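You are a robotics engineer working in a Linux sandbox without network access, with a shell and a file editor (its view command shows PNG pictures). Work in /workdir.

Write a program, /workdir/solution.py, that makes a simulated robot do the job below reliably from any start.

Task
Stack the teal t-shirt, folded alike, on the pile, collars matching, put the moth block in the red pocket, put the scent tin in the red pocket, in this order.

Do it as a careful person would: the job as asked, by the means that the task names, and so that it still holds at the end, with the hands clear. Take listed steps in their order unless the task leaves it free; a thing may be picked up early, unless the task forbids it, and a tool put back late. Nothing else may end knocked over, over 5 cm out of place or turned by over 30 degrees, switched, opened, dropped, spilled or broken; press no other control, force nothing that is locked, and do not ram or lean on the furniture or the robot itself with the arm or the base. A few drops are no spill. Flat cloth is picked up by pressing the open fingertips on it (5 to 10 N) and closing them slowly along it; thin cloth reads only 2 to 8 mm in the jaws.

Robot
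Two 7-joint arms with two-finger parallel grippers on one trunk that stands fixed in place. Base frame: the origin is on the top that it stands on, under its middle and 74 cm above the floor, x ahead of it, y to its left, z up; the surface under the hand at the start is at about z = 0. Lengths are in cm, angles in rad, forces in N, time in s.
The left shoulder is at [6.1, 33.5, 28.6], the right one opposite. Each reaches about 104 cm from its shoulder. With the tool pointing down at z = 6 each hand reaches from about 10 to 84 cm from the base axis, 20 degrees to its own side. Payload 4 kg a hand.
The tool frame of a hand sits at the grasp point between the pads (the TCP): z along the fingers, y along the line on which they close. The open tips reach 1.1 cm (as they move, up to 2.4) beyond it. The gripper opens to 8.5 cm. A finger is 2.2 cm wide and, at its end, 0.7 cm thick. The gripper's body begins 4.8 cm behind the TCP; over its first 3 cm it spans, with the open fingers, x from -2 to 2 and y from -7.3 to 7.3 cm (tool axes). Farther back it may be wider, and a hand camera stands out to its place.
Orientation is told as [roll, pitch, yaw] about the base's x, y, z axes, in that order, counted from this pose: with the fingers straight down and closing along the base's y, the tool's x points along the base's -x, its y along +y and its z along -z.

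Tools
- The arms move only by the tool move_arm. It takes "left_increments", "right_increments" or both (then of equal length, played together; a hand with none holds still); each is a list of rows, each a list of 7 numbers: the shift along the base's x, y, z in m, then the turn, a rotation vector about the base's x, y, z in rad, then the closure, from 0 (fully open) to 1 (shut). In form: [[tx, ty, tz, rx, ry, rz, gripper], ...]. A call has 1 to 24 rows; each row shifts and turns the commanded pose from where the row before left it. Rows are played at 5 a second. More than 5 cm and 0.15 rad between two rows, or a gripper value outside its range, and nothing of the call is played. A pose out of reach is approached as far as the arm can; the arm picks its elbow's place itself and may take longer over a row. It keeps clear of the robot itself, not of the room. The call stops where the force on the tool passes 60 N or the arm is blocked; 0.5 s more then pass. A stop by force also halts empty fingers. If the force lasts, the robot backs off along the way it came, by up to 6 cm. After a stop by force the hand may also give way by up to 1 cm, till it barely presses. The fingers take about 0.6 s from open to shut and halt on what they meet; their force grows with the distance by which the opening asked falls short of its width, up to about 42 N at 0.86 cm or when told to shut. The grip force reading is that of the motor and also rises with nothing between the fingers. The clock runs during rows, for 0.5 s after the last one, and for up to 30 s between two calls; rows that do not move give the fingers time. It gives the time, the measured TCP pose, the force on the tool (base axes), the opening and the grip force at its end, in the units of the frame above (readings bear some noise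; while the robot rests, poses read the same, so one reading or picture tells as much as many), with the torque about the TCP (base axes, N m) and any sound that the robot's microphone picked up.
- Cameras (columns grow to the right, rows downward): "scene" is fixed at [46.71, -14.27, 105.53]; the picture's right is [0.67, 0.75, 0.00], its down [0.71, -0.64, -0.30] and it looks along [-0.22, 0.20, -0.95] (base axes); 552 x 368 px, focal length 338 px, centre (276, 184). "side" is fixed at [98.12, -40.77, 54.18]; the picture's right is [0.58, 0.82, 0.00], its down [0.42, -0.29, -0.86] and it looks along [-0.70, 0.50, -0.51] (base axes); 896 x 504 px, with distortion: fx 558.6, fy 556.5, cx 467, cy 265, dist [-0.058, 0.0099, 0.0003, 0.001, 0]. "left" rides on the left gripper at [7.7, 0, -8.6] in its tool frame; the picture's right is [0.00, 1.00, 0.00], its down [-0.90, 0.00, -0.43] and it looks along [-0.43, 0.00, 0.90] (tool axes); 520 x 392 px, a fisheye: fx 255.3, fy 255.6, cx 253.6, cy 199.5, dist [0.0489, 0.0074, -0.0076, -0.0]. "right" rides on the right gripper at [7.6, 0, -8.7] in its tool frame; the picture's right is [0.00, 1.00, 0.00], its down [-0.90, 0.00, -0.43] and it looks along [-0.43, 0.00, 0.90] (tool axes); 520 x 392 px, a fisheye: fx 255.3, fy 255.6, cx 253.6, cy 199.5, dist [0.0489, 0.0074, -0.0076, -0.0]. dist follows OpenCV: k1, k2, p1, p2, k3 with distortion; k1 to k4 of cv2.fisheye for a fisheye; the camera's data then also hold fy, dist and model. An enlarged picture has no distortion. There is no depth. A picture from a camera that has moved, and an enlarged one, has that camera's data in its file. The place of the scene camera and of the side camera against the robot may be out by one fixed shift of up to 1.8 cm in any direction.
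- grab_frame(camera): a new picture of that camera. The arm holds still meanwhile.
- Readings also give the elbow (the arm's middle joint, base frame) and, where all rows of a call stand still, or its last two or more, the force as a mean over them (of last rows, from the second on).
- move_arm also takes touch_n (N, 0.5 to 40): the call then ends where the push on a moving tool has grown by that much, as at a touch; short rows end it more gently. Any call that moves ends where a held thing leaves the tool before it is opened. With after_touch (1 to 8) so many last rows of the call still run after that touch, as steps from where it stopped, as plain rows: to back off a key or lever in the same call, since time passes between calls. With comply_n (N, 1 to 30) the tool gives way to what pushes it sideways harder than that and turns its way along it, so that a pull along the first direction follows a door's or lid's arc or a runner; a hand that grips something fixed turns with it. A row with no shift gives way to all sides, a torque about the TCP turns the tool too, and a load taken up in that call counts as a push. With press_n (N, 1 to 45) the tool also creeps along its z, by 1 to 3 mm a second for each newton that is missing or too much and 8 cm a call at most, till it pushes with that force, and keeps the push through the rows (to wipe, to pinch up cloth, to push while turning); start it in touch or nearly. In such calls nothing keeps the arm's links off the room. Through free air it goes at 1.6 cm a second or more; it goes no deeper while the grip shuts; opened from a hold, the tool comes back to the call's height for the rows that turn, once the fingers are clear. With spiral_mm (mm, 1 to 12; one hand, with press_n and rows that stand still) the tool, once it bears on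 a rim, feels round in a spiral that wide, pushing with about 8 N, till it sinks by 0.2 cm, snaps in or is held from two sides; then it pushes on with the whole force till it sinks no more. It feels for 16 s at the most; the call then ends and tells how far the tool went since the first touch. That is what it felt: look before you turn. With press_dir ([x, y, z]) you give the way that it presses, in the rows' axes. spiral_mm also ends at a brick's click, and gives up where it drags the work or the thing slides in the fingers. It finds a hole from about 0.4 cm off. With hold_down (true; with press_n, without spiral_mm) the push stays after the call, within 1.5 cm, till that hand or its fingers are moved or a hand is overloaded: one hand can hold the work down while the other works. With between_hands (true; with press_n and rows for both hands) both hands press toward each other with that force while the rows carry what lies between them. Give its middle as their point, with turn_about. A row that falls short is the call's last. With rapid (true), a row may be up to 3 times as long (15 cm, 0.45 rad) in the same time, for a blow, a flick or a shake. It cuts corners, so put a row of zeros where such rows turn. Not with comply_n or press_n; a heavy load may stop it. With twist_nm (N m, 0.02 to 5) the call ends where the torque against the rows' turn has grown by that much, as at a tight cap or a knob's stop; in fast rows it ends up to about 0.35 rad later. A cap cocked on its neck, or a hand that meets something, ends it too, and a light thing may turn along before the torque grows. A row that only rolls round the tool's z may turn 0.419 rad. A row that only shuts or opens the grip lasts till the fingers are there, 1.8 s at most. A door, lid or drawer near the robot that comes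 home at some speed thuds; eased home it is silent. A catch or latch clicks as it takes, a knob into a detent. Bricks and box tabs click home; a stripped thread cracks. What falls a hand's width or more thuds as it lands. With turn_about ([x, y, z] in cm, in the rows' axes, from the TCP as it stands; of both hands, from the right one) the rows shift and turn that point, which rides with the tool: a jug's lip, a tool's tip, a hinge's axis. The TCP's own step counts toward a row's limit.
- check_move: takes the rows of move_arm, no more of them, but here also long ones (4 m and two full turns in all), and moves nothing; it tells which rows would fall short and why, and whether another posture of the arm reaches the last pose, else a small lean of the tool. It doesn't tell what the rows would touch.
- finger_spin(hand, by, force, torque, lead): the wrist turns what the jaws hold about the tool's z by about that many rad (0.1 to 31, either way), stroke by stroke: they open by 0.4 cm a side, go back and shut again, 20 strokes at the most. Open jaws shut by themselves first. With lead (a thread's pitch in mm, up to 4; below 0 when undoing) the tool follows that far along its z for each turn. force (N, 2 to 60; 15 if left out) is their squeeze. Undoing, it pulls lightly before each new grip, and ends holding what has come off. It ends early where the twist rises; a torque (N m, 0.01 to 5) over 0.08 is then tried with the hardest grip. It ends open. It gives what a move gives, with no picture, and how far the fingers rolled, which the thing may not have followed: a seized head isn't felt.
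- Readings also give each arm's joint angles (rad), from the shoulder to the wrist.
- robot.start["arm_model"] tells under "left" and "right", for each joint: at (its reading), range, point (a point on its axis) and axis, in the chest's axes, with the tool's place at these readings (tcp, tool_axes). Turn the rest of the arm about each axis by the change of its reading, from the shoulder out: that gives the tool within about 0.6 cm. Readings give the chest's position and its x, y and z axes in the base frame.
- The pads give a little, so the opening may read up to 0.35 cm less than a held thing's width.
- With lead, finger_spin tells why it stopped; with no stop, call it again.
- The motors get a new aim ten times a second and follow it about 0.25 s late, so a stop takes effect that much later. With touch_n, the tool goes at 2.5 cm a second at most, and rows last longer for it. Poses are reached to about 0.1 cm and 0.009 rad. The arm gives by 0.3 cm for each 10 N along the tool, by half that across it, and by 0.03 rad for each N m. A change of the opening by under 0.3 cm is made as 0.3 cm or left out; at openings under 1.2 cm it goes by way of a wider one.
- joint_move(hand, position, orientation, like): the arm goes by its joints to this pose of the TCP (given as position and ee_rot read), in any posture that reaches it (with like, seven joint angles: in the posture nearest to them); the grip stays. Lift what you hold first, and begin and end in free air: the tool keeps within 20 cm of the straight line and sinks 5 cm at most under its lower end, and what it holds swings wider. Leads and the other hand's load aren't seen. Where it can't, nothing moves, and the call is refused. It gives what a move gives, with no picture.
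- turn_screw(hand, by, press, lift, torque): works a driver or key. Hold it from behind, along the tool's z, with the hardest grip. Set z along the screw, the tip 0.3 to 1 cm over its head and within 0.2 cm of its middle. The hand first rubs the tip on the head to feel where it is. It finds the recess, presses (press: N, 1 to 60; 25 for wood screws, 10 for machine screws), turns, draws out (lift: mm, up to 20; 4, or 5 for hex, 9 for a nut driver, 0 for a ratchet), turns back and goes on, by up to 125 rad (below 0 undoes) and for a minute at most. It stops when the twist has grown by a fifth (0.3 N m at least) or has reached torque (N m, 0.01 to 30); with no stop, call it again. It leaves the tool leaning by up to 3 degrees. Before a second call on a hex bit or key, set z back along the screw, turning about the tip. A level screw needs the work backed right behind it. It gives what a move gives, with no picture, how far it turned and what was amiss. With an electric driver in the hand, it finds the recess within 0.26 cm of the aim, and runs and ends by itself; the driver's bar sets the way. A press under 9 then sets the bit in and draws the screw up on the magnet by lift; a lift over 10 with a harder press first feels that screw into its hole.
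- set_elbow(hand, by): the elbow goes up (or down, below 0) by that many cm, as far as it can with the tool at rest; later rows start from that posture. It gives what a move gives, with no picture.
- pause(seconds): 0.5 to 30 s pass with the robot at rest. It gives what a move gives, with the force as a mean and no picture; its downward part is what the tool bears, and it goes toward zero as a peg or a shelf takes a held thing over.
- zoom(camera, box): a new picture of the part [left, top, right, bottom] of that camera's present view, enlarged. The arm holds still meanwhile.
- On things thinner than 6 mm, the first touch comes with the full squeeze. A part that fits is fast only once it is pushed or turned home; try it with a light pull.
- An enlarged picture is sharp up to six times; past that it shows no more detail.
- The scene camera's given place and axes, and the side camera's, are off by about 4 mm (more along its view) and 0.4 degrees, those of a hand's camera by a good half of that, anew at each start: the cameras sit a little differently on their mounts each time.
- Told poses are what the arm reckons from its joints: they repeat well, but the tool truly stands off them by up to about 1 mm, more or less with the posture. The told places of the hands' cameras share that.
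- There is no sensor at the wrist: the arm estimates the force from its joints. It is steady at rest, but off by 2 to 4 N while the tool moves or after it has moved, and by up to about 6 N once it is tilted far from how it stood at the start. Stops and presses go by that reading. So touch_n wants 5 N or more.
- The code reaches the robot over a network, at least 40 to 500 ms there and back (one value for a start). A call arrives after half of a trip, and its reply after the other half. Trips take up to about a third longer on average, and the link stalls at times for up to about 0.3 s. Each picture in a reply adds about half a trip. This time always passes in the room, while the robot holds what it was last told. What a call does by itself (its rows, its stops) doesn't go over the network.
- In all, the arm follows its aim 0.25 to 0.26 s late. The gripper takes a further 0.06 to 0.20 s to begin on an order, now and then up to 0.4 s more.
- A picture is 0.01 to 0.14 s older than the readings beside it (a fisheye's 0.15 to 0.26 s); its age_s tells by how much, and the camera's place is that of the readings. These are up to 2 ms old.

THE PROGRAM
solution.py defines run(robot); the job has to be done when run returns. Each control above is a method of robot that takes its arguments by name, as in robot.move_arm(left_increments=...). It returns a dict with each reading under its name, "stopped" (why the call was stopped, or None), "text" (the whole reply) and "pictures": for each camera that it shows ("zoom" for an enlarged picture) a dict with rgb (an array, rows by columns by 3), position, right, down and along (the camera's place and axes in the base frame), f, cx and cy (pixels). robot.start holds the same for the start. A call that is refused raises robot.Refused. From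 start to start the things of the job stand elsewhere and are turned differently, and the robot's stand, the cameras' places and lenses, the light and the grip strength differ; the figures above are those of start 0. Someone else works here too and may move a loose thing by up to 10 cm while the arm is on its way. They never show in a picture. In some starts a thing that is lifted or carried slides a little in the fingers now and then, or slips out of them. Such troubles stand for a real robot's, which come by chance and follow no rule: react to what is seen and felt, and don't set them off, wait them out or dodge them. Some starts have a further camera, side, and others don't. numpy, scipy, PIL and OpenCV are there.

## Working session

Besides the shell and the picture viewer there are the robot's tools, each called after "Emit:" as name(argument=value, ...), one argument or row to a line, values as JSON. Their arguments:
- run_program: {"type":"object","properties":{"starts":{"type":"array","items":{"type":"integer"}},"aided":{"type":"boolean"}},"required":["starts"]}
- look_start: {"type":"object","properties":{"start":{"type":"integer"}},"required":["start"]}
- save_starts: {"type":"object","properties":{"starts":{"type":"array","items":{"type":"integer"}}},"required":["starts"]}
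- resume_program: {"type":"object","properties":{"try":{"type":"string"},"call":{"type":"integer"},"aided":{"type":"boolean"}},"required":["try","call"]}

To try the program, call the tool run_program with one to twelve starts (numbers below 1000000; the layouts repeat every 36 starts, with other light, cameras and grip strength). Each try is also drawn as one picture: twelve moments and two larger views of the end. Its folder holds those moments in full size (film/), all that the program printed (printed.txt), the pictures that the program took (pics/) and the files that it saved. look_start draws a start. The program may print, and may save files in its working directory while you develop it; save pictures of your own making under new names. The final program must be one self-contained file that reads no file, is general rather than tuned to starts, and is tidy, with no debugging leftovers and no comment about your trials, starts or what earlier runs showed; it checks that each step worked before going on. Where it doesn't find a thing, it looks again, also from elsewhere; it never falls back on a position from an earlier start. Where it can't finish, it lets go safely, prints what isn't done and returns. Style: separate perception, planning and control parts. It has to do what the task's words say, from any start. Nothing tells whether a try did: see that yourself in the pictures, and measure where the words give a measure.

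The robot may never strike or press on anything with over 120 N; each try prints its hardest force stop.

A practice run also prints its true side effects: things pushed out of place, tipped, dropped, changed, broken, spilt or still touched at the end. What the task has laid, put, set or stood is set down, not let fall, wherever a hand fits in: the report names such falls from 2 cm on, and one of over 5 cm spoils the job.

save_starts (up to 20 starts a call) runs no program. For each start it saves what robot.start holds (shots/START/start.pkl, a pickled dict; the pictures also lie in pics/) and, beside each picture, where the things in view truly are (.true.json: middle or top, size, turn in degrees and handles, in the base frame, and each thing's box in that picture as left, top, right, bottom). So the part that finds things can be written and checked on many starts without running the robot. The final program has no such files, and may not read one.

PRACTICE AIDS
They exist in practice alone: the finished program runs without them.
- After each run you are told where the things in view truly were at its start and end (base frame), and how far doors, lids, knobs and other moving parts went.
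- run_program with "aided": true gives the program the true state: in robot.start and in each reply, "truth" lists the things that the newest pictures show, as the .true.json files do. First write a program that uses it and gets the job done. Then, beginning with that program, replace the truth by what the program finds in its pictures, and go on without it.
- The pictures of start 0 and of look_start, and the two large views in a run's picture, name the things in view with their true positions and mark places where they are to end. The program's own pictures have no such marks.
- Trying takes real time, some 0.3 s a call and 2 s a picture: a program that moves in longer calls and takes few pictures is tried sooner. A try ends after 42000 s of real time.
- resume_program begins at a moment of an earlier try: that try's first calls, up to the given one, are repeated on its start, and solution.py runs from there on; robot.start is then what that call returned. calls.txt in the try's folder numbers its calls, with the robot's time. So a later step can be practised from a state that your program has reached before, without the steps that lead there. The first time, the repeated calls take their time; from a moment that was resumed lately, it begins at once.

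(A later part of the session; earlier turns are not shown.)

```bash
cd /workdir; cat src/2_planning.py src/3_control.py
```

```text
# ------------------------------------------------------------------------------- planning

LEANS = np.array(sorted(np.arange(-1.0, 1.4, 0.02), key=abs))
UPRIGHT = np.zeros(2)
SHIRT_SHAPE = ((-4.5, 15), (0, 16), (21, 16), (23, 20.5), (31, 22), (36, 18), (SHIRT_LENGTH, 6))
SLEEVE_STATION = 28.0
MAST = Frame(np.array([2.0, 0.0]), 0.0, 4.2, 4.2)
SLANT = 0.6
TUNE = dict(bite=2.7, inset=0.9, spread=2.0, end=2.4, sweep=3.0, fold_bite=2.8, fold_inset=1.8, fold_sweep=2.0, reach=2.4,
            fold_spread=0.3, tilt=0.0, shoulder_sweep=2.5)


@dataclass
class Pose:
    """A hand: where its shut fingertips are, the heading of its camera side, the lean of its
    fingers (a level vector as long as the angle, pointing where the tips do) and its opening."""
    xy: np.ndarray
    z: float
    heading: float
    lean: np.ndarray = field(default_factory=lambda: UPRIGHT)
    gap: float = 0.0

    def but(self, **changes):
        return replace(self, **changes)

    def moved(self, shift=0.0, rise=0.0, **changes):
        return replace(self, xy=self.xy + shift, z=self.z + rise, **changes)

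    def towards(self, other, share):
        return Pose(**{key: value + (getattr(other, key) - value) * share for key, value in vars(self).items()})

    @property
    def rotation(self):
        return leaning(self.lean) * Rotation.from_euler('z', self.heading + np.pi)

    @property
    def tcp(self):
        return np.r_[self.xy, self.z] + TCP_TO_TIP * self.rotation.apply([0, 0, 1])


@dataclass
class Pinch:
    """An open hand on the cloth, and its slide while it shuts, which keeps one finger in place."""
    pose: Pose
    slide: np.ndarray


@dataclass
class Table:
    far: float
    left: float
    obstacles: list

    def room(self, points):
        """How far points are from obstacles; cloth may lie somewhat nearer to the table's edges."""
        edges = [self.far + 2 - points[..., 0], self.left + 2 - points[..., 1]]
        return np.min(edges + [obstacle.distance(points) for obstacle in self.obstacles], 0)


def leaning(lean):
    return Rotation.from_rotvec([lean[1], -lean[0], 0])


def bearing(hand, xy):
    return angle(xy - SHOULDER[hand][:2])


def within_reach(hand, xy, z, lean):
    """Whether the arm, with its elbow up, reaches these fingertip places with room to spare."""
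    tilt = norm(lean)
    level = np.sinc(tilt / np.pi)[..., None] * lean
    out = xy - WRIST_TO_TIP * level - SHOULDER[hand][:2]
    up = z + WRIST_TO_TIP * np.cos(tilt) - SHOULDER[hand][2]
    radius = norm(out) + 1e-6
    span = np.hypot(radius, up)
    bend = np.arccos(np.clip((span ** 2 + FOREARM ** 2 - UPPER_ARM ** 2) / (2 * span * FOREARM), -1, 1))
    pitch = np.arctan2(up, radius) - bend
    wrist = np.cos(pitch) * (out * level).sum(-1) / radius - np.sin(pitch) * np.cos(tilt)
    return (span > 26.3) & (span < 71.5) & (radius > 14) & (wrist > np.cos(1.9))


def least_lean(hand, xy, z, axis, base=UPRIGHT):
    """The smallest lean along `axis`, on top of `base`, that brings a place within reach."""
    fits = within_reach(hand, xy[..., None, :], z, base + LEANS[:, None] * axis[..., None, :])
    return np.where(fits.any(-1), LEANS[fits.argmax(-1)], np.inf)


def reaching(hand, pose, axis=None):
    """The pose with as much more lean as the arm needs (along `axis` if that serves, else outward),
    and turned no farther than the wrist can."""
    for way in ([] if axis is None else [axis]) + [unit(bearing(hand, pose.xy))]:
        amount = least_lean(hand, pose.xy, pose.z, way, pose.lean)
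        if np.isfinite(amount):
            lean = pose.lean + amount * way
            out = bearing(hand, pose.xy - WRIST_TO_TIP * np.sinc(norm(lean) / np.pi) * lean)
            return pose.but(lean=lean, heading=np.clip(pose.heading, out - WRIST_TURN, out + WRIST_TURN))
    raise Trouble(f'the {hand} hand cannot reach {np.round(pose.xy)}')


def look_pose(hand, xy, z):
    return reaching(hand, Pose(np.asarray(xy, float) - [5, 0], z, 0.0, np.array([0.12, 0]), FULL_GAP))


def plan_pinch(hand, anchor, inward, gap, near_heading):
    """A pinch with one finger on `anchor` and the other closing on it in the direction `inward`.

    The hand leans only about its closing line, so that both fingertips bear on the table."""
    heading = near_heading + wrap(inward + np.pi / 2 - near_heading, np.pi)
    heading = bearing(hand, anchor) + wrap(heading - bearing(hand, anchor))
    pose = Pose(anchor - unit(inward) * gap / 2, 0.5, heading, gap=gap)
    return Pinch(reaching(hand, pose, unit(heading)), unit(inward) * (gap / 2 - 0.25))


def plan_corner_pinches(right, left):
    """Pinches just inside two corners of a heap, closing along the line between them where the arms allow."""
    line = angle(left.origin - right.origin)
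    pinches = {}
    for hand, corner, depth in (('right', right, 1.8), ('left', left, 2.2)):
        point = corner.at(depth)
        heading = line - np.pi / 2 if within_reach(hand, point, 0.5, UPRIGHT) else bearing(hand, point)
        pinches[hand] = plan_plain_pinch(hand, point, heading, corner.along)
    return pinches


def plan_plain_pinch(hand, point, heading, inward):
    pose = reaching(hand, Pose(point - 0.3 * inward, 0.5, heading, gap=4.0), unit(heading))
    return Pinch(pose, 0.6 * inward)


def plan_single_pinch(outline, table, favoured):
    """One hand and its pinch at an end of the cloth, towards the `favoured` side and clear of other things."""
    offsets = outline - outline.mean(0)
    inward = -offsets / norm(offsets)[:, None]
    points = outline + 1.8 * inward
    best = np.argmax(3 * np.minimum(table.room(points), 4) + 0.3 * norm(offsets) + offsets @ favoured)
    hand = 'left' if points[best, 1] > -20 else 'right'
    return {hand: plan_plain_pinch(hand, points[best], bearing(hand, points[best]), inward[best])}


def plan_hem_pinches(outline, hem):
    is_far = abs(wrap(hem.yaw)) > 1.8
    facing = wrap(hem.yaw + np.pi * is_far)
    pinches = {}
    for hand in HANDS:
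        side = SIDE[OTHER[hand] if is_far else hand]
        anchor = corner_of(outline, hem, -1, side) + 2.2 * hem.along - 1.6 * side * hem.across
        pinches[hand] = plan_pinch(hand, anchor, hem.yaw, 3.2, facing - np.copysign(np.pi / 2, facing))
    return pinches


def plan_side_pinches(outline, shirt, side):
    """The right hand takes the hem's corner on this side of the shirt, the left hand the sleeve."""
    inward = shirt.yaw - side * np.pi / 2
    corner = corner_of(outline, shirt, -1, side) + 2.2 * shirt.along + 2.2 * unit(inward)
    sleeve = side_edges(outline, shirt, SLEEVE_STATION - 1, SLEEVE_STATION + 1.1)[:, 1 if side > 0 else 2]
    reach = np.abs(sleeve).mean()
    return {'right': plan_pinch('right', corner, inward, 3.4, shirt.yaw),
            'left': plan_pinch('left', shirt.at(SLEEVE_STATION, side * (reach - 2.6)), inward, 3.8, shirt.yaw)}


def plan_shoulder_pinches(outline, strip):
    pinches = {}
    for hand, side in SIDE.items():
        outward = strip.yaw + side * SLANT
        corner = corner_of(outline, strip, 1, side)
        anchor = corner - TUNE['bite'] * unit(outward) - TUNE['inset'] * side * strip.across
        pinches[hand] = plan_pinch(hand, anchor, outward + np.pi, TUNE['bite'] + 1.5, outward + side * np.pi / 2)
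    return pinches


def plan_fold_pinches(outline, packet, bite):
    pinches = {}
    for hand, side in SIDE.items():
        anchor = corner_of(outline, packet, 1, side) - bite * packet.along - TUNE['fold_inset'] * side * packet.across
        pinches[hand] = plan_pinch(hand, anchor, packet.yaw + np.pi, bite + 2.0, packet.yaw + side * np.pi / 2)
    return pinches


def abreast(held, middle, facing, span, z, turn):
    """Both hands side by side, facing one way, each turned by `turn` from its pose in `held`."""
    return {hand: reaching(hand, Pose(middle + side * span / 2 * perp(unit(facing)), z, held[hand].heading + turn))
            for hand, side in SIDE.items()}


def stance(held):
    """The middle of two hands, the way that they face, and their span."""
    line = held['left'].xy - held['right'].xy
    return (held['left'].xy + held['right'].xy) / 2, angle(perp(-line)), norm(line)


def choose_lane(table):
    """The right end of a clear lane across the table."""
    x = min(table.far - 25, 46.0)
    y = next((y for y in range(-12, 20) if table.room(np.array([[x - 13, y + 8], [x + 4, y + 8]])).min() > 5), 0)
    return np.array([x, y], float)


def plan_hoist(held, place, span, z):
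    """Lift the shirt and hold it over a place, across the lane, with the left hand farther out."""
    middle, facing, width = stance(held)
    turn = -np.pi / 2 - facing
    return [{hand: reaching(hand, pose.but(z=10.0)) for hand, pose in held.items()},
            abreast(held, (middle + place) / 2, facing + 0.3 * turn, (width + span) / 2, z - 2, 0.3 * turn),
            abreast(held, place, -np.pi / 2, span, z, turn)]


def plan_drag(held, shift):
    """Draw the hanging shirt along the lane (leftward if `shift` is positive) while letting it down."""
    middle, facing, span = stance(held)
    stops = [abreast(held, middle + [0, 0.12 * shift], facing, span, held['left'].z - 7, 0),
             abreast(held, middle + [0, shift], facing, min(span - 1, 38), 3, 0)]
    stops[-1]['right'] = reaching('right', stops[-1]['right'].but(lean=np.array([0, 0.35 * (shift > 0)])))
    return stops


def plan_trail(hand, held, table):
    """Lift the shirt clear with one hand and trail it out leftward along the lane."""
    first = choose_lane(table) + [-6, 4]
    last = np.array([first[0], min(first[1] + (54 if hand == 'left' else 42), table.left - 5)])
    stops = ((held.xy, 40), (first, 55), (0.93 * first + 0.07 * last, 46), (0.1 * first + 0.9 * last, 4), (last, 1.5))
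    return [{hand: reaching(hand, Pose(xy, z, bearing(hand, xy)))} for xy, z in stops]


def arm_line(hand, xy, z, lean):
    """Points along the arm, from its shoulder to the hand, with the elbow up."""
    tilt = norm(lean)
    tip = np.c_[xy, np.full(len(xy), z)]
    wrist = tip + WRIST_TO_TIP * np.c_[-np.sinc(tilt / np.pi)[:, None] * lean, np.cos(tilt)]
    span = norm(wrist - SHOULDER[hand])[:, None]
    out = (wrist - SHOULDER[hand]) / span
    up = np.array([0, 0, 1]) - out[:, 2:] * out
    part = (span ** 2 + UPPER_ARM ** 2 - FOREARM ** 2) / (2 * span)
    elbow = SHOULDER[hand] + part * out + np.sqrt(np.maximum(UPPER_ARM ** 2 - part ** 2, 0)) * up / norm(up)[:, None]
    joints = [np.broadcast_to(SHOULDER[hand], tip.shape), elbow, wrist, (wrist + tip) / 2]
    return np.stack([a + (b - a) * share for a, b in zip(joints, joints[1:]) for share in np.linspace(0, 1, 7)], 1)


def strain(grips):
    """How awkward it is for both hands to be at their places at once, each leaning along its axis."""
    cost, lines = 0.0, {}
    for hand, (xy, axis) in grips.items():
        lean = np.clip(least_lean(hand, xy, 0.5, axis), -1.5, 1.5)
        cost += lean ** 2 + 0.5 * np.maximum(15.5 - norm(xy - SHOULDER[OTHER[hand]][:2]), 0) ** 2
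        lines[hand] = arm_line(hand, xy, 3.0, lean[:, None] * axis)
    between = norm(lines['left'][:, :, None] - lines['right'][:, None]).min((1, 2)) - 2 * ARM_RADIUS
    mast = np.min([MAST.distance(line[..., :2]).min(1) for line in lines.values()], 0) - ARM_RADIUS
    return cost + 0.02 * np.maximum(5 - np.minimum(between, mast), 0) ** 2


def choose_folding_site(table):
    """Where the hem's middle is to lie, and the shirt's direction: in the clear and in easy reach."""
    grid = np.meshgrid(np.arange(16, 38.0), np.arange(-8, 28.0), np.arange(0, 0.75, 0.1))
    x, y, yaw = (values.ravel() for values in grid)
    sites = Frame(np.c_[x, y], yaw)
    room = np.min([table.room(sites.at(a, share * np.interp(a, *zip(*SHIRT_SHAPE))))
                   for a in np.linspace(SHIRT_SHAPE[0][0], SHIRT_LENGTH, 13) for share in np.linspace(-1, 1, 7)], 0)
    clear = room > min(3.0, room.max() - 1.0)
    sites, room = Frame(sites.origin[clear], yaw[clear]), room[clear]
    cost = np.maximum(3.5 - room, 0) ** 2 - 0.002 * np.minimum(room, 6)
    cost += 0.1 * (sites.yaw - 0.3) ** 2 + 1e-4 * (sites.origin[:, 1] - 2) ** 2
    hem = {hand: sites.at(-1, side * 14.5) for hand, side in SIDE.items()}
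    cost += 0.3 * strain({hand: (xy, unit(bearing(hand, xy))) for hand, xy in hem.items()})
    for side in SIDE.values():
        cost += strain({'right': (sites.at(2, side * 15), sites.along),
                        'left': (sites.at(SLEEVE_STATION, side * 19.5), sites.along)})
    cost += strain({hand: (sites.at(40.5, side * 8.5), perp(unit(sites.yaw + side * SLANT)))
                    for hand, side in SIDE.items()})
    cost += 3 * np.maximum(sites.yaw + np.pi / 2 - SLANT - bearing('left', sites.at(-3, 9)) - 2.6, 0) ** 2
    best = cost.argmin()
    return Frame(sites.origin[best], sites.yaw[best])


def plan_lay_flat(held, hem, site):
    """Lift the shirt by its hem, turn it to the site and draw it back, so that it trails out flat."""
    middle, facing, span = stance(held)
    turn = wrap(site.yaw - facing)
    above = (middle + 12 * hem.along) * 0.6 + site.at(46) * 0.4
    lift = [abreast(held, middle + 8 * hem.along, facing, span, 18, 0),
            abreast(held, above, facing + turn / 2, span + 0.5, 44, turn / 2),
            abreast(held, site.at(48), site.yaw, span + 1, 45, turn)]
    lay = [abreast(held, site.at(station), site.yaw, span + stretch, z, turn)
           for station, z, stretch in ((44, 38, 1), (26, 20, 1), (6, 3, 0.5), (2, 0.7, 0))]
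    return lift, lay


def plan_side_fold(held, shirt, side, half_width):
    """Arcs that turn one side of the shirt over, so that its fold lies `half_width` from the middle.

    The second side ends higher, so as not to disturb the first."""
    slack = {'right': 0.4, 'left': 2.0}
    end = TUNE['end'] if side > 0 else 1.1
    stops = []
    for phase in np.linspace(0, np.pi, 7)[1:]:
        stops.append({})
        for hand, pose in held.items():
            radius = side * shirt.local(pose.xy)[1] - half_width - slack[hand] / 2
            shift = -side * shirt.across * radius * (1 - np.cos(phase))
            rise = max(0.8 * radius, 2.5) * np.sin(phase) + end * phase / np.pi
            stops[-1][hand] = reaching(hand, pose.moved(shift, rise))
    return stops


def sweeping(hand, pose, way, sweep):
    """A release in which the hand opens towards the cloth's free edge and strokes the pinched tuck flat."""
    return [reaching(hand, pose.moved(way * shift, rise, gap=5.0))
            for shift, rise in ((2.3, 0), (2.3 + sweep, 0.3), (3.0 + sweep, 7))]


def by_shoulders(held, middle, facing, z, bend):
    """Both hands at the shoulders of the folded strip, turned so that the cloth leaves them untwisted.

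    `bend` goes from -1 (the strip lies behind them) by 0 (it hangs) to 1 (it lies ahead)."""
    span = stance(held)[2] + 0.6 + (TUNE['spread'] - 0.6) * max(bend, 0)
    poses = {}
    for hand, side in SIDE.items():
        xy = middle + side * span / 2 * perp(unit(facing))
        heading = facing + side * (np.pi / 2 - bend * SLANT)
        hanging = SLANT * unit(facing - side * np.pi / 2)
        lying = TUNE['tilt'] * unit(facing - side * 0.6) if bend > 0 else held[hand].lean
        poses[hand] = reaching(hand, Pose(xy, z, heading, hanging + abs(bend) * (lying - hanging)))
    return poses


def plan_doubling(held, strip, size):
    """Carry the shoulders over to the hem's end, so that the strip doubles into a packet of that size."""
    start, across = strip.local(stance(held)[0])
    fold = strip.length - size - 0.9
    end = fold - size + strip.length - start - TUNE['reach']
    top = 0.85 * (start - fold)
    skew = wrap(stance(held)[1] - strip.yaw)
    stops = ((start - 2, 6, -0.7), (start - 9, 0.7 * top, -0.3), (fold + 1, top, 0), (fold - 7, 0.75 * top, 0.3),
             (end + 2.5, 5.0, 0.8), (end, 1.4, 1))
    return [by_shoulders(held, strip.at(station, across), strip.yaw - bend * skew, z, bend)
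            for station, z, bend in stops]


def by_fold(held, packet, frame, station, z):
    """Both hands as they hold the packet's fold, brought to a station along a frame."""
    grip = packet.local(stance(held)[0])[0]
    poses = {}
    for hand, side in SIDE.items():
        along, across = packet.local(held[hand].xy)
        xy = frame.at(station + along - grip, across + TUNE['fold_spread'] * side)
        poses[hand] = reaching(hand, Pose(xy, z, frame.yaw + side * np.pi / 2))
    return poses


def plan_packet_lift(held, packet):
    hang = packet.local(stance(held)[0])[0]
    return [by_fold(held, packet, packet, hang - back, z)
            for back, z in ((1.5, 5), (7, 13), (10, hang + PILE_TOP + 3))]


def plan_stacking(held, packet, pile):
    """Hang the packet before the pile's collar end, then trail it out towards the far edge."""
    hang = packet.local(stance(held)[0])[0]
    collar_end = replace(pile, origin=pile.at(0.2 - packet.length / 2, -0.2))
    stops = ((-3.5, hang + 2.5), (-1, hang - 1.2), (4.5, hang - 4), (hang - 6, 6.5), (hang - 2.5, 3.2), (hang, 2.0))
    return [by_fold(held, packet, collar_end, station, PILE_TOP + z) for station, z in stops]


def plan_pats(pile):
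    """Straight down and up again with the open fingertips, all over the stacked shirt."""
    poses = []
    for side in SIDE.values():
        for station in (8.5, 4.5, 0.5, -3.5, -8.0)[::side]:
            down = Pose(pile.at(station, side * 4.2), PILE_TOP + 0.7, pile.yaw, gap=5.0)
            up = reaching('right', down.moved(rise=4.8), pile.along)
            poses += [up, up, down.but(lean=up.lean), down.but(lean=up.lean), up, up]
    return poses


def choose_stations(pocket, taken):
    """Places along the pocket, those first that are well clear of what already lies in it."""
    return sorted((3.0, -6.0, 7.5), key=lambda at: -min([6.0] + [norm(pocket.at(at) - xy) for xy in taken]))


def plan_grasp(item, place, floor):
    """The right hand round an item, closing along its length and leaning as little as it can."""
    outward = bearing('right', place.origin)
    headings = outward + (np.array([0, 0.3, -0.3, 0.6, -0.6]) if item.is_round
                          else wrap(place.yaw + np.array([1, -1]) * np.pi / 2 - outward))
    leans = least_lean('right', np.tile(place.origin, (len(headings), 1)), 1.0, unit(headings))
    best = np.argmin(np.abs(leans) + 0.05 * np.abs(headings - outward))
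    if not np.isfinite(leans[best]):
        raise Trouble(f'the {item.name} is out of reach')
    z = floor + 0.3 + 1.1 * abs(np.sin(leans[best]))
    return Pose(place.origin, z, headings[best], leans[best] * unit(headings[best]), item.length + 2.0)


def plan_delivery(held, floor, pocket, pile, station):
    """The way from a grasp to just over the pocket, entering by its near end, and the pose to let go in."""
    away = pocket.across * -np.sign(pocket.local(pile.origin)[1])
    lean = held.lean @ unit(held.heading)
    heading = angle(away if lean < 0.05 else -away)
    down = Pose(pocket.at(station), held.z - floor + POCKET_FLOOR, heading, lean * unit(heading), held.gap)
    low, high = held.but(z=held.z + 2.5), down.moved(rise=POCKET_RIM + 1.0)
    gate = high.but(xy=pocket.at(-pocket.length / 2 - 6))
    way = [low.towards(gate, share).but(z=high.z) for share in np.linspace(0.25, 1, 4)]
    return [reaching('right', pose) for pose in [low, *way, high]], down


# -------------------------------------------------------------------------------- control

class Arms:
    """Moves the two hands through poses and reads what they feel and see."""

    def __init__(self, robot):
        self.robot = robot
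        self.reading = robot.start
        self.gap = {hand: self.width(hand) for hand in HANDS}
        self.pinched = {}

    def width(self, hand):
        return self.reading[f'{hand}_grip_width']

    def pose(self, hand):
        rotation = Rotation.from_euler('xyz', self.reading[f'{hand}_ee_rot'])
        fingers = rotation.apply([0, 0, -1])
        lean = fingers[:2] / np.sinc(np.arccos(np.clip(-fingers[2], -1, 1)) / np.pi)
        tip = np.array(self.reading[f'{hand}_position']) + TCP_TO_TIP * fingers
        heading = angle((leaning(lean).inv() * rotation).apply([-1, 0, 0]))
        by_wrist = bearing(hand, tip[:2]) - SIDE[hand] * self.reading[f'{hand}_joint angles'][6]
        return Pose(tip[:2], tip[2], by_wrist + wrap(heading - by_wrist), lean, self.gap[hand])

    def poses(self):
        return {hand: self.pose(hand) for hand in HANDS}

    def look(self, hand):
        return View(self.robot.grab_frame(camera=hand)['pictures'][hand])

    def swing(self, hand, pose):
        """Takes an empty hand through free air to a pose, with its elbow up."""
        out = bearing(hand, pose.xy - WRIST_TO_TIP * pose.lean)
        posture = [-SIDE[hand] * out, 0.4, 0, 1.6, 0, 0.9, -SIDE[hand] * (pose.heading - out)]
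        try:
            self.reading = self.robot.joint_move(hand=hand, position=pose.tcp.tolist(),
                                                 orientation=pose.rotation.as_euler('xyz').tolist(),
                                                 like=[float(joint) for joint in posture])
        except self.robot.Refused:
            self.follow({hand: pose})

    @staticmethod
    def rows_between(start, goal, step, count):
        """Equally many rows for each hand, at least `count` and none longer than `step`."""
        while True:
            rows = {}
            for hand in start:
                path = [start[hand].towards(goal[hand], share) for share in np.linspace(0, 1, count + 1)]
                rows[hand] = np.array([[*(b.tcp - a.tcp) / 100, *(b.rotation * a.rotation.inv()).as_rotvec(),
                                        np.clip(1 - b.gap / FULL_GAP, 0, 1)] for a, b in zip(path, path[1:])])
            every = np.vstack(list(rows.values()))
            turning = max(abs(goal[hand].heading - start[hand].heading) for hand in start) / count
            excess = max(norm(every[:, :3]).max() * 100 / step, norm(every[:, 3:6]).max() / 0.148, turning)
            if excess <= 1:
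                return rows
            count = max(count + 1, int(count * excess))

    def follow(self, *stops, step=4.9, counts=(), **options):
        """Moves one or both hands through stops; `counts` are the least rows for the first legs."""
        now = {hand: self.pose(hand) for hand in stops[0]}
        rows = {hand: [] for hand in now}
        for index, stop in enumerate(stops):
            leg = self.rows_between(now, stop, step, counts[index] if index < len(counts) else 1)
            for hand in rows:
                rows[hand] += leg[hand].tolist()
            now = stop
        for first in range(0, len(next(iter(rows.values()))), 24):
            self.reading = self.robot.move_arm(
                **{f'{hand}_increments': rows[hand][first:first + 24] for hand in rows}, **options)
            self.gap.update({hand: pose.gap for hand, pose in now.items()})
            if self.reading['stopped']:
                if 'touch_n' not in options:
                    raise Trouble(f'a move was stopped: {self.reading["stopped"]}')
                return

    def miss(self, goals):
        """How far the hands are from where they should be."""
        return max(norm(self.pose(hand).tcp - goal.tcp) for hand, goal in goals.items())

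    def rise(self, z, hands=HANDS):
        low = {hand: reaching(hand, self.pose(hand).but(z=z)) for hand in hands if self.pose(hand).z < z - 1}
        if low:
            self.follow(low)

    def holds_cloth(self, hand):
        return self.gap[hand] == 0 and self.width(hand) > 0.08

    def pinch(self, pinches, surface):
        """Lowers the open fingertips onto the cloth and shuts them along it under a light push."""
        empty = pinches
        for attempt in range(3):
            down = {hand: pinch.pose.moved(0.3 * attempt * pinch.slide).but(
                z=surface + 0.7 + 1.1 * np.sin(norm(pinch.pose.lean))) for hand, pinch in empty.items()}
            if attempt:
                self.follow({hand: self.pose(hand).moved(rise=3.0) for hand in down},
                            {hand: pose.moved(rise=3.0) for hand, pose in down.items()})
            self.follow(down)
            if self.miss(down) > 1.2:
                raise Trouble('the hands did not get to the cloth')
            now = {hand: self.pose(hand) for hand in empty}
            shut = {hand: now[hand].moved(pinch.slide, gap=0.0) for hand, pinch in empty.items()}
            self.follow(now, shut, counts=(4, 5), press_n=7)
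            self.pinched = {hand: self.pose(hand) for hand in pinches}
            empty = {hand: pinch for hand, pinch in pinches.items() if not self.holds_cloth(hand)}
            if not empty:
                return self.pinched
        raise Trouble('the fingers caught no cloth')

    def carry(self, stops, **options):
        self.follow(*stops, **options)
        for hand in stops[0]:
            if not self.holds_cloth(hand):
                raise Trouble(f'the {hand} hand has lost the cloth')

    def stretch(self, limit):
        """Draws the hands apart in small steps till the cloth between them is taut."""
        pulls = []
        while len(pulls) < 2 or pulls[-1] < min(pulls) + 1.5 or pulls[-1] < 2.0:
            _, facing, span = stance(self.poses())
            if span > limit:
                return
            leftward = perp(unit(facing))
            self.carry([{hand: reaching(hand, pose.moved(0.4 * SIDE[hand] * leftward))
                         for hand, pose in self.poses().items()}])
            pulls.append(np.mean([-SIDE[hand] * (self.reading[f'{hand}_ft_force'][:2] @ leftward) for hand in HANDS]))

    def release(self, paths):
        self.follow(*(dict(zip(paths, poses)) for poses in zip(*paths.values())), counts=(3, 2))

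    def let_go(self):
        """Lowers whatever the hands still hold, opens them and lifts them clear."""
        for hand in HANDS:
            pose = self.pose(hand)
            if pose.gap < self.width(hand) - 0.08 and pose.z > 2.5:
                self.follow({hand: reaching(hand, pose.but(z=1.0))}, touch_n=10)
        self.follow({hand: pose.but(gap=min(max(self.width(hand) + 1.5, 5.0), FULL_GAP))
                     for hand, pose in self.poses().items()}, counts=(3,))
        self.rise(16)
```

```bash
cd /workdir; cat src/4_job.py; cat dev/v9.py; cat dev/build.py; ls dev
```

```text
# -------------------------------------------------------------------------------- the job

class Job:
    """Looks, decides what comes next, has it done, and looks again."""

    LOOKOUTS = ((31, -28), (50, -35), (28, -52), (24, -12), (48, -12), (50, -56))

    def __init__(self, robot):
        self.arms = Arms(robot)
        self.table = self.pile = self.pocket = None
        self.shirt_at = np.array([44.0, 32.0])
        self.flat = None
        self.is_untouched = True
        self.loose_side = np.zeros(2)
        self.times_laid = self.thin_grips = self.trails_due = self.times_shaken = 0
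        self.has_seemed_moved = False
        self.places, self.stowed = {}, {}

    def park(self, hand, out=36):
        rest = look_pose(hand, (38, SIDE[hand] * out), 36.0)
        if self.arms.miss({hand: rest}) > 12:
            self.arms.rise(12, [hand])
            self.arms.swing(hand, rest)

    def look_down(self, hand, xy, z=44.0):
        """A picture from above a place, with the other hand out of the way."""
        self.arms.rise(12)
        self.park(OTHER[hand])
        if self.arms.width(hand) < FULL_GAP - 0.5:
            self.arms.follow({hand: self.arms.pose(hand).moved(rise=1.0, gap=FULL_GAP)})
        self.arms.swing(hand, look_pose(hand, xy, z))
        return self.arms.look(hand)

    # the scene

    def on_table(self, point):
        return point[0] < self.table.far and self.pile.distance(point) > 2 and self.pocket.distance(point) > 1

    def survey(self):
        views = []
        for lookout in self.LOOKOUTS:
            views.append(self.look_down('right', lookout))
            self.pocket = find_pocket(views[-1])
            self.pile = find_pile(views[-1])
            if self.pile and self.pocket:
                break
        else:
            raise Trouble('the pile and the red pocket were not found')
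        views.append(self.look_down('right', self.pile.at(0, 4), 38.0))
        self.update_tray(views[-1])
        far = find_table_edge(views[-1], 0)
        view = self.look_down('left', self.shirt_at)
        self.table = Table(max(far, find_table_edge(view, 0)), find_table_edge(view, 1), [])
        outline = find_shirt(view, 0.3)
        if outline is not None:
            self.shirt_at = outline.mean(0)
        for item in (BLOCK, TIN):
            found = (find_item(view, item, DISH_FLOOR, self.on_table) for view in views)
            self.places[item] = next((place for place in found if place), None) or self.locate(item)
        self.table.obstacles = self.obstacles()

    def update_tray(self, view):
        self.pocket = find_pocket(view) or self.pocket
        self.pile = find_pile(view) or self.pile
        if abs(self.pile.yaw - self.pocket.yaw) < 0.08:
            self.pile.yaw = self.pocket.yaw

    def obstacles(self):
        block, tin = (self.places[item].origin for item in (BLOCK, TIN))
        return [Frame((block + tin) / 2, angle(tin - block), *DISH_SIZE),
                Frame(self.pocket.at(0, -TRAY_SIZE[1] / 2 + POCKET_SIZE[1] / 2 + 0.75), self.pocket.yaw, *TRAY_SIZE),
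                Frame(SHOULDER['left'][:2], 0.0, 11, 11), Frame(np.array([2.0, 0.0]), 0.0, 11, 10)]

    # the shirt

    def see_shirt(self):
        """A view from right above the shirt, and its outline."""
        for spot in (None, None, (44, 30), (40, 0), (40, -30), (30, 40), None):
            aim = self.shirt_at if spot is None else np.array(spot, float)
            view = self.look_down('left' if aim[1] > -10 else 'right', aim)
            outline = find_shirt(view, 0.3)
            if outline is not None:
                self.shirt_at = (outline.min(0) + outline.max(0)) / 2
                is_heap = np.ptp(outline, axis=0).max() < 32
                if view.sees_whole(outline, 0.3) and norm(self.shirt_at - aim) < (4 if is_heap else 12):
                    return view, outline
        raise Trouble('the teal t-shirt was not found')

    def take_cloth(self, pinches, outline, surface=0.0, hover=6.0):
        """Goes to both pinches, makes sure that the cloth has not been moved meanwhile, and takes it."""
        above = {hand: reaching(hand, pinch.pose.but(z=hover)) for hand, pinch in pinches.items()}
        for hand, pose in above.items():
            crossing = np.clip(-SIDE[hand] * pose.xy[1] - 12, 0, 14)
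            self.arms.swing(hand, reaching(hand, pose.moved([0, SIDE[hand] * crossing], 8.0)))
        self.arms.follow(above, counts=(3,))
        is_there = [still_there(self.arms.look(hand), outline, pinches[hand].pose.xy, surface + 0.3) for hand in HANDS]
        if not all(is_there) and not self.has_seemed_moved:
            self.has_seemed_moved = True
            raise Trouble('the shirt seems to have been moved')
        self.has_seemed_moved = False
        return self.arms.pinch(pinches, surface)

    def drop_at_end(self, hands, way):
        """Lets go of the shirt where it has been drawn to, leftward (way 1) or rightward."""
        self.arms.release({hand: [self.arms.pose(hand).moved(rise=rise, gap=7.0) for rise in (0, 7)] for hand in hands})
        self.forget_shape(choose_lane(self.table) + [0, 22])
        self.loose_side = np.array([0, -way])

    def forget_shape(self, shirt_at):
        self.shirt_at, self.flat, self.is_untouched = shirt_at, None, False
        self.loose_side, self.times_laid, self.thin_grips = np.zeros(2), 0, 0

    def open_up(self, outline):
        """Shakes the shirt out by two corners; a folded or tangled one is first trailed out by its loose end."""
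        right, left = find_corners(outline, self.loose_side)
        room = self.table.room(np.array([right.at(2), left.at(2)])).min()
        if self.trails_due or room < 3.5 or norm(left.origin - right.origin) < 21:
            self.fetch(plan_single_pinch(outline, self.table, self.loose_side))
            self.trails_due, self.times_shaken = max(self.trails_due - 1, 0), 0
        else:
            self.shake_out(outline, plan_corner_pinches(right, left))
            self.times_shaken += 1
            self.trails_due = 2 * (self.times_shaken == 3)

    def shake_out(self, outline, pinches):
        """Hangs the shirt from two corners (in a heap that is untouched, its cuffs) and lays it along the lane."""
        held = self.take_cloth(pinches, outline, hover=10.0)
        span, z = (CUFF_SPAN, 36) if self.is_untouched else (min(stance(held)[2] - 1, 44), 42)
        self.arms.carry(plan_hoist(held, choose_lane(self.table), span, z))
        if not self.is_untouched:
            self.arms.stretch(46)
        self.hook('hoisted')
        self.arms.carry(plan_drag(self.arms.poses(), 33 if self.is_untouched else 41))
        self.drop_at_end(HANDS, 1)

    def fetch(self, pinches):
        """Takes the shirt with one hand, feeling for how high it lies, and trails it out."""
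        (hand, pinch), = pinches.items()
        self.park(OTHER[hand], 56)
        self.arms.swing(hand, reaching(hand, pinch.pose.but(z=14.0)))
        self.arms.follow({hand: pinch.pose}, touch_n=8)
        self.arms.pinch(pinches, max(self.arms.pose(hand).z - 0.5, 0.0))
        self.trail_out(hand)

    def trail_out(self, hand):
        self.park(OTHER[hand], 56)
        self.arms.carry(plan_trail(hand, self.arms.pose(hand), self.table))
        self.drop_at_end([hand], 1)

    def turn_over(self, outline, hem):
        held = self.take_cloth(plan_hem_pinches(outline, hem), outline)
        self.arms.carry(plan_hoist(held, choose_lane(self.table) + [-3, 43], stance(held)[2] + 1, 45))
        self.arms.carry(plan_drag(self.arms.poses(), -41))
        self.drop_at_end(HANDS, -1)

    def lay_flat(self, outline, hem):
        site = choose_folding_site(self.table)
        held = self.take_cloth(plan_hem_pinches(outline, hem), outline)
        lift, lay = plan_lay_flat(held, hem, site)
        self.arms.carry(lift)
        self.hook('hem up')
        self.arms.carry(lay)
        self.arms.release({hand: sweeping(hand, pose, -site.along, 2.5) for hand, pose in self.arms.poses().items()})
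        self.shirt_at = site.at(SHIRT_LENGTH / 2)
        self.flat = site
        self.times_laid += 1

    def fold_side(self, outline, shirt, side, half_width):
        held = self.take_cloth(plan_side_pinches(outline, shirt, side), outline)
        self.trails_due = 2
        self.arms.carry(plan_side_fold(held, shirt, side, half_width), step=3.5)
        now, way = self.arms.poses(), -side * shirt.across
        sweeps = {'right': 1.5, 'left': TUNE['sweep']} if side > 0 else {'right': 3.0, 'left': 5.0}
        self.arms.release({hand: sweeping(hand, now[hand], way, sweeps[hand]) for hand in HANDS})

    def double(self, outline, strip):
        self.hook('strip')
        held = self.take_cloth(plan_shoulder_pinches(outline, strip), outline, surface=0.4)
        stops = plan_doubling(held, strip, self.pile.length + 1.5)
        self.arms.carry(stops[:1], step=3.5)
        self.shirt_at = strip.at(8)
        self.arms.carry(stops[1:], step=3.5)
        self.arms.release({hand: sweeping(hand, pose, -unit(strip.yaw - SIDE[hand] * SLANT), TUNE['shoulder_sweep'])
                           for hand, pose in self.arms.poses().items()})

    def take_packet(self, outline, packet):
        """Lifts the packet by its fold; if the fingers hold no more than its outer layers, puts it back."""
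        held = self.take_cloth(plan_fold_pinches(outline, packet, TUNE['fold_bite'] + 0.4 * self.thin_grips), outline, surface=0.4)
        lift = plan_packet_lift(held, packet)
        self.arms.carry(lift[:1], step=4.0)
        if min(self.arms.width(hand) for hand in HANDS) < TUNE.pop('least', 0.4) and self.thin_grips < 2:
            self.thin_grips += 1
            self.arms.follow({hand: pose.moved(0.5 * packet.along, 1.0) for hand, pose in held.items()})
            self.release_fold(packet)
            raise Trouble('the fingers caught only some layers of the fold')
        return held, lift[1:]

    def release_fold(self, frame):
        self.arms.release({hand: sweeping(hand, pose, frame.along, TUNE['fold_sweep'])
                           for hand, pose in self.arms.poses().items()})

    def transfer(self, outline, packet):
        self.hook('packet')
        self.update_tray(self.look_down('right', self.pile.at(0, 4), 38.0))
        held, lift = self.take_packet(outline, packet)
        before_pile = plan_stacking(held, packet, self.pile)[0]
        self.arms.carry(lift + [before_pile], step=4.0)
        self.hook('hanging')
        self.follow_pocket(find_pocket_by_end(self.arms.look('right'), self.pocket.yaw))
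        self.arms.carry(plan_stacking(held, packet, self.pile), step=2.5)
        self.hook('laid')
        self.release_fold(self.pile)
        self.forget_shape(self.pile.origin)

    def pat_down(self):
        self.hook('stacked')
        self.park('left')
        pats = plan_pats(self.pile)
        self.arms.swing('right', pats[0].moved(rise=4.0))
        self.arms.follow(*({'right': pose} for pose in pats))
        self.hook('patted')

    def take_off_pile(self):
        self.fetch({'right': plan_plain_pinch('right', self.pile.at(-6.5, -6), self.pile.yaw, self.pile.across)})

    def follow_pocket(self, pocket):
        """If the pocket has plainly been moved, the pile on the same tray has gone with it."""
        if pocket and 2.5 < norm(pocket.origin - self.pocket.origin) < 14:
            self.pile = replace(self.pile, origin=pocket.at(*self.pocket.local(self.pile.origin)), yaw=pocket.yaw)
            self.pocket = pocket

    def put_shirt_down(self):
        """After a mishap: cloth that is still held high goes back to where it was taken, or is trailed out."""
        arms = self.arms
        holding = [hand for hand in HANDS if arms.holds_cloth(hand)]
        if any(arms.pose(hand).z > 7 for hand in holding):
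            if arms.miss({hand: arms.pinched[hand] for hand in holding}) < 20:
                arms.follow({hand: arms.pinched[hand].moved(rise=0.5) for hand in holding})
            elif len(holding) == 1:
                self.trail_out(holding[0])
                self.trails_due = max(self.trails_due, 1)
        arms.let_go()

    def hook(self, name):
        pass

    def advance_shirt(self):
        """Does the step that the shirt's present shape calls for; true once it has been stacked."""
        view, outline = self.see_shirt()
        goal = self.pile.width
        shirt = self.flat and find_hem(outline, self.flat.yaw, 21)
        if shirt and shirt.length > SHIRT_LENGTH - 4:
            if shirt.width > 29 and print_area(view, outline, 0.3) > 15:
                self.turn_over(outline, shirt)
                return False
            if shirt.width > 29:
                self.flat = shirt
                self.fold_side(outline, shirt, -1, goal / 2 - 0.4)
                return False
            if shirt.width > goal + 3.5 and self.flat.width:
                body = replace(self.flat, origin=shirt.at(0, (shirt.width - self.flat.width) / 2))
                self.fold_side(outline, body, 1, goal / 2 + 0.3)
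                return False
            strip = find_hem(outline, shirt.yaw, 36)
            if strip and abs(strip.width - goal) < 3.5:
                self.double(outline, strip)
                return False
        packet = self.flat and find_packet(outline, self.flat.yaw)
        if packet and abs(packet.length - self.pile.length - 1.5) < 4 and abs(packet.width - goal) < 4:
            self.transfer(outline, packet)
            return True
        for yaw in np.arange(1.6, -4.6, -0.4):
            hem = find_hem(outline, yaw, 13)
            if hem and 26 < hem.width < 35 and self.times_laid < 2:
                self.lay_flat(outline, hem)
                return False
        self.open_up(outline)
        return False

    def stack_shirt(self):
        mishaps = 0
        for _ in range(32):
            try:
                if mishaps:
                    self.put_shirt_down()
                if mishaps == 4:
                    self.forget_shape(self.shirt_at)
                if self.advance_shirt():
                    self.pat_down()
                    fault = find_fault(self.look_down('right', self.pile.origin, 34.0), self.pile)
                    if not fault:
                        return
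                    print(f'Folding the t-shirt again: {fault}.')
                    self.take_off_pile()
                mishaps = 0
            except Trouble as trouble:
                print(f'Trying again: {trouble}.')
                mishaps += 1
        raise Trouble('the t-shirt could not be folded neatly')

    # the block and the tin

    def locate(self, item):
        known = self.places.get(item)
        for spot in ([] if known is None else [known.origin + [4, 0]]) + list(self.LOOKOUTS):
            place = find_item(self.look_down('right', spot, 36.0), item, DISH_FLOOR, self.on_table)
            if place:
                return place
        raise Trouble(f'the {item.name} was not found')

    def pick(self, item):
        """Hovers over the item till it is seen right under the hand, then takes it."""
        arms = self.arms
        for _ in range(4):
            grasp = plan_grasp(item, self.places[item], DISH_FLOOR)
            hover = reaching('right', grasp.moved(-9 * grasp.lean, 9.0))
            arms.swing('right', hover)
            place = find_item(arms.look('right'), item, DISH_FLOOR, self.on_table)
            is_under = place and norm(place.origin - grasp.xy) < 2.5
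            self.places[item] = place or self.locate(item)
            if is_under:
                break
        else:
            raise Trouble(f'the {item.name} does not keep its place')
        grasp = plan_grasp(item, place, DISH_FLOOR)
        arms.follow({'right': grasp.moved(-3.5 * grasp.lean, 3.5)})
        arms.follow({'right': grasp}, touch_n=10)
        if arms.miss({'right': grasp}) > 0.6:
            raise Trouble(f'the fingers did not get round the {item.name}')
        arms.follow({'right': grasp.but(gap=item.length - 0.75)}, counts=(3,))
        self.check_held(item)
        return grasp.but(gap=item.length - 0.75)

    def check_held(self, item):
        if abs(self.arms.width('right') - item.length) > 0.5:
            raise Trouble(f'the {item.name} is not in the hand')

    def is_in_pocket(self, item):
        view = self.look_down('right', self.pocket.origin, 26.0)
        self.pocket = find_pocket(view) or self.pocket
        place = find_item(view, item, POCKET_FLOOR, lambda point: self.pocket.distance(point) < 0)
        if place:
            self.stowed[item] = place.origin
        return place is not None

    def deliver(self, item, held):
        """Sets the held item on the pocket's floor, at another spot if something is in the way."""
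        arms = self.arms
        for attempt, station in enumerate(choose_stations(self.pocket, self.stowed.values())):
            way, down = plan_delivery(held, DISH_FLOOR, self.pocket, self.pile, station)
            if attempt:
                way = [arms.pose('right').but(z=way[-1].z), way[-1]]
            arms.follow(*({'right': pose} for pose in way), step=3.5)
            self.check_held(item)
            arms.follow({'right': down}, touch_n=9)
            if arms.miss({'right': down}) < 1.4:
                opened = arms.pose('right').but(gap=item.length + 1.5)
                arms.follow({'right': opened}, {'right': opened.moved(-6 * opened.lean, 6.0)}, counts=(3,))
                return
        raise Trouble(f'the {item.name} did not get into the pocket')

    def stow(self, item):
        for _ in range(5):
            if self.is_in_pocket(item):
                return
            try:
                self.deliver(item, self.pick(item))
            except Trouble as trouble:
                print(f'Trying again: {trouble}.')
                self.arms.let_go()
        if not self.is_in_pocket(item):
            raise Trouble(f'the {item.name} was not seen in the pocket')


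def run(robot):
    job = Job(robot)
    steps = [('finding the things', job.survey),
             ('stacking the teal t-shirt on the pile', job.stack_shirt),
             ('putting the moth block in the red pocket', lambda: job.stow(BLOCK)),
             ('putting the scent tin in the red pocket', lambda: job.stow(TIN))]
    for index, (_, step) in enumerate(steps):
        try:
            step()
        except (Trouble, robot.Refused) as trouble:
            print(f'Stopped: {trouble}. Not done: {"; ".join(name for name, _ in steps[index:])}.')
            job.arms.let_go()
            return
    print('Done.')
VARIANTS = {
 2: dict(tilt=0.2),
 3: dict(),
 4: dict(end=3.0, sweep=4.5),
 13: dict(shoulder_sweep=1.5),
 14: dict(fold_inset=1.3),
 16: dict(),
 18: dict(least=2.0),
 19: dict(end=3.0, sweep=4.5, fold_inset=2.4, tilt=0.2),
 8: dict(drop=('hoisted', 'left'), until_flat=True, cap=6000),
 6: dict(drop=('hoisted', 'right'), until_flat=True, cap=6000),
 12: dict(drop=('hem up', 'right'), until_flat=True, cap=6000),
 15: dict(drop=('hem up', 'left'), until_flat=True, cap=6000),
}
"""build.py final | dev [variants.py]"""
import sys,glob
s=''.join(open(f).read() for f in sorted(glob.glob('/workdir/src/[0-9]_*.py')))
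if sys.argv[1]=='dev': s+=open('/workdir/dev/tail.py').read().replace('#VARIANTS#',open(sys.argv[2]).read() if len(sys.argv)>2 else '')
open('/workdir/solution.py','w').write(s)
build.py
cam.py
data.py
dry3.py
e2.py
e3.py
ed.py
edges.py
folds.py
hems.py
kin.py
lib.py
mock.py
mock2.py
mockall.sh
pinchview.py
rep.py
runpics.py
sheet.py
strips.py
t_items.py
t_per.py
t_pocket.py
tail.py
true.py
v5.py
v6.py
v7.py
v8.py
v9.py
```

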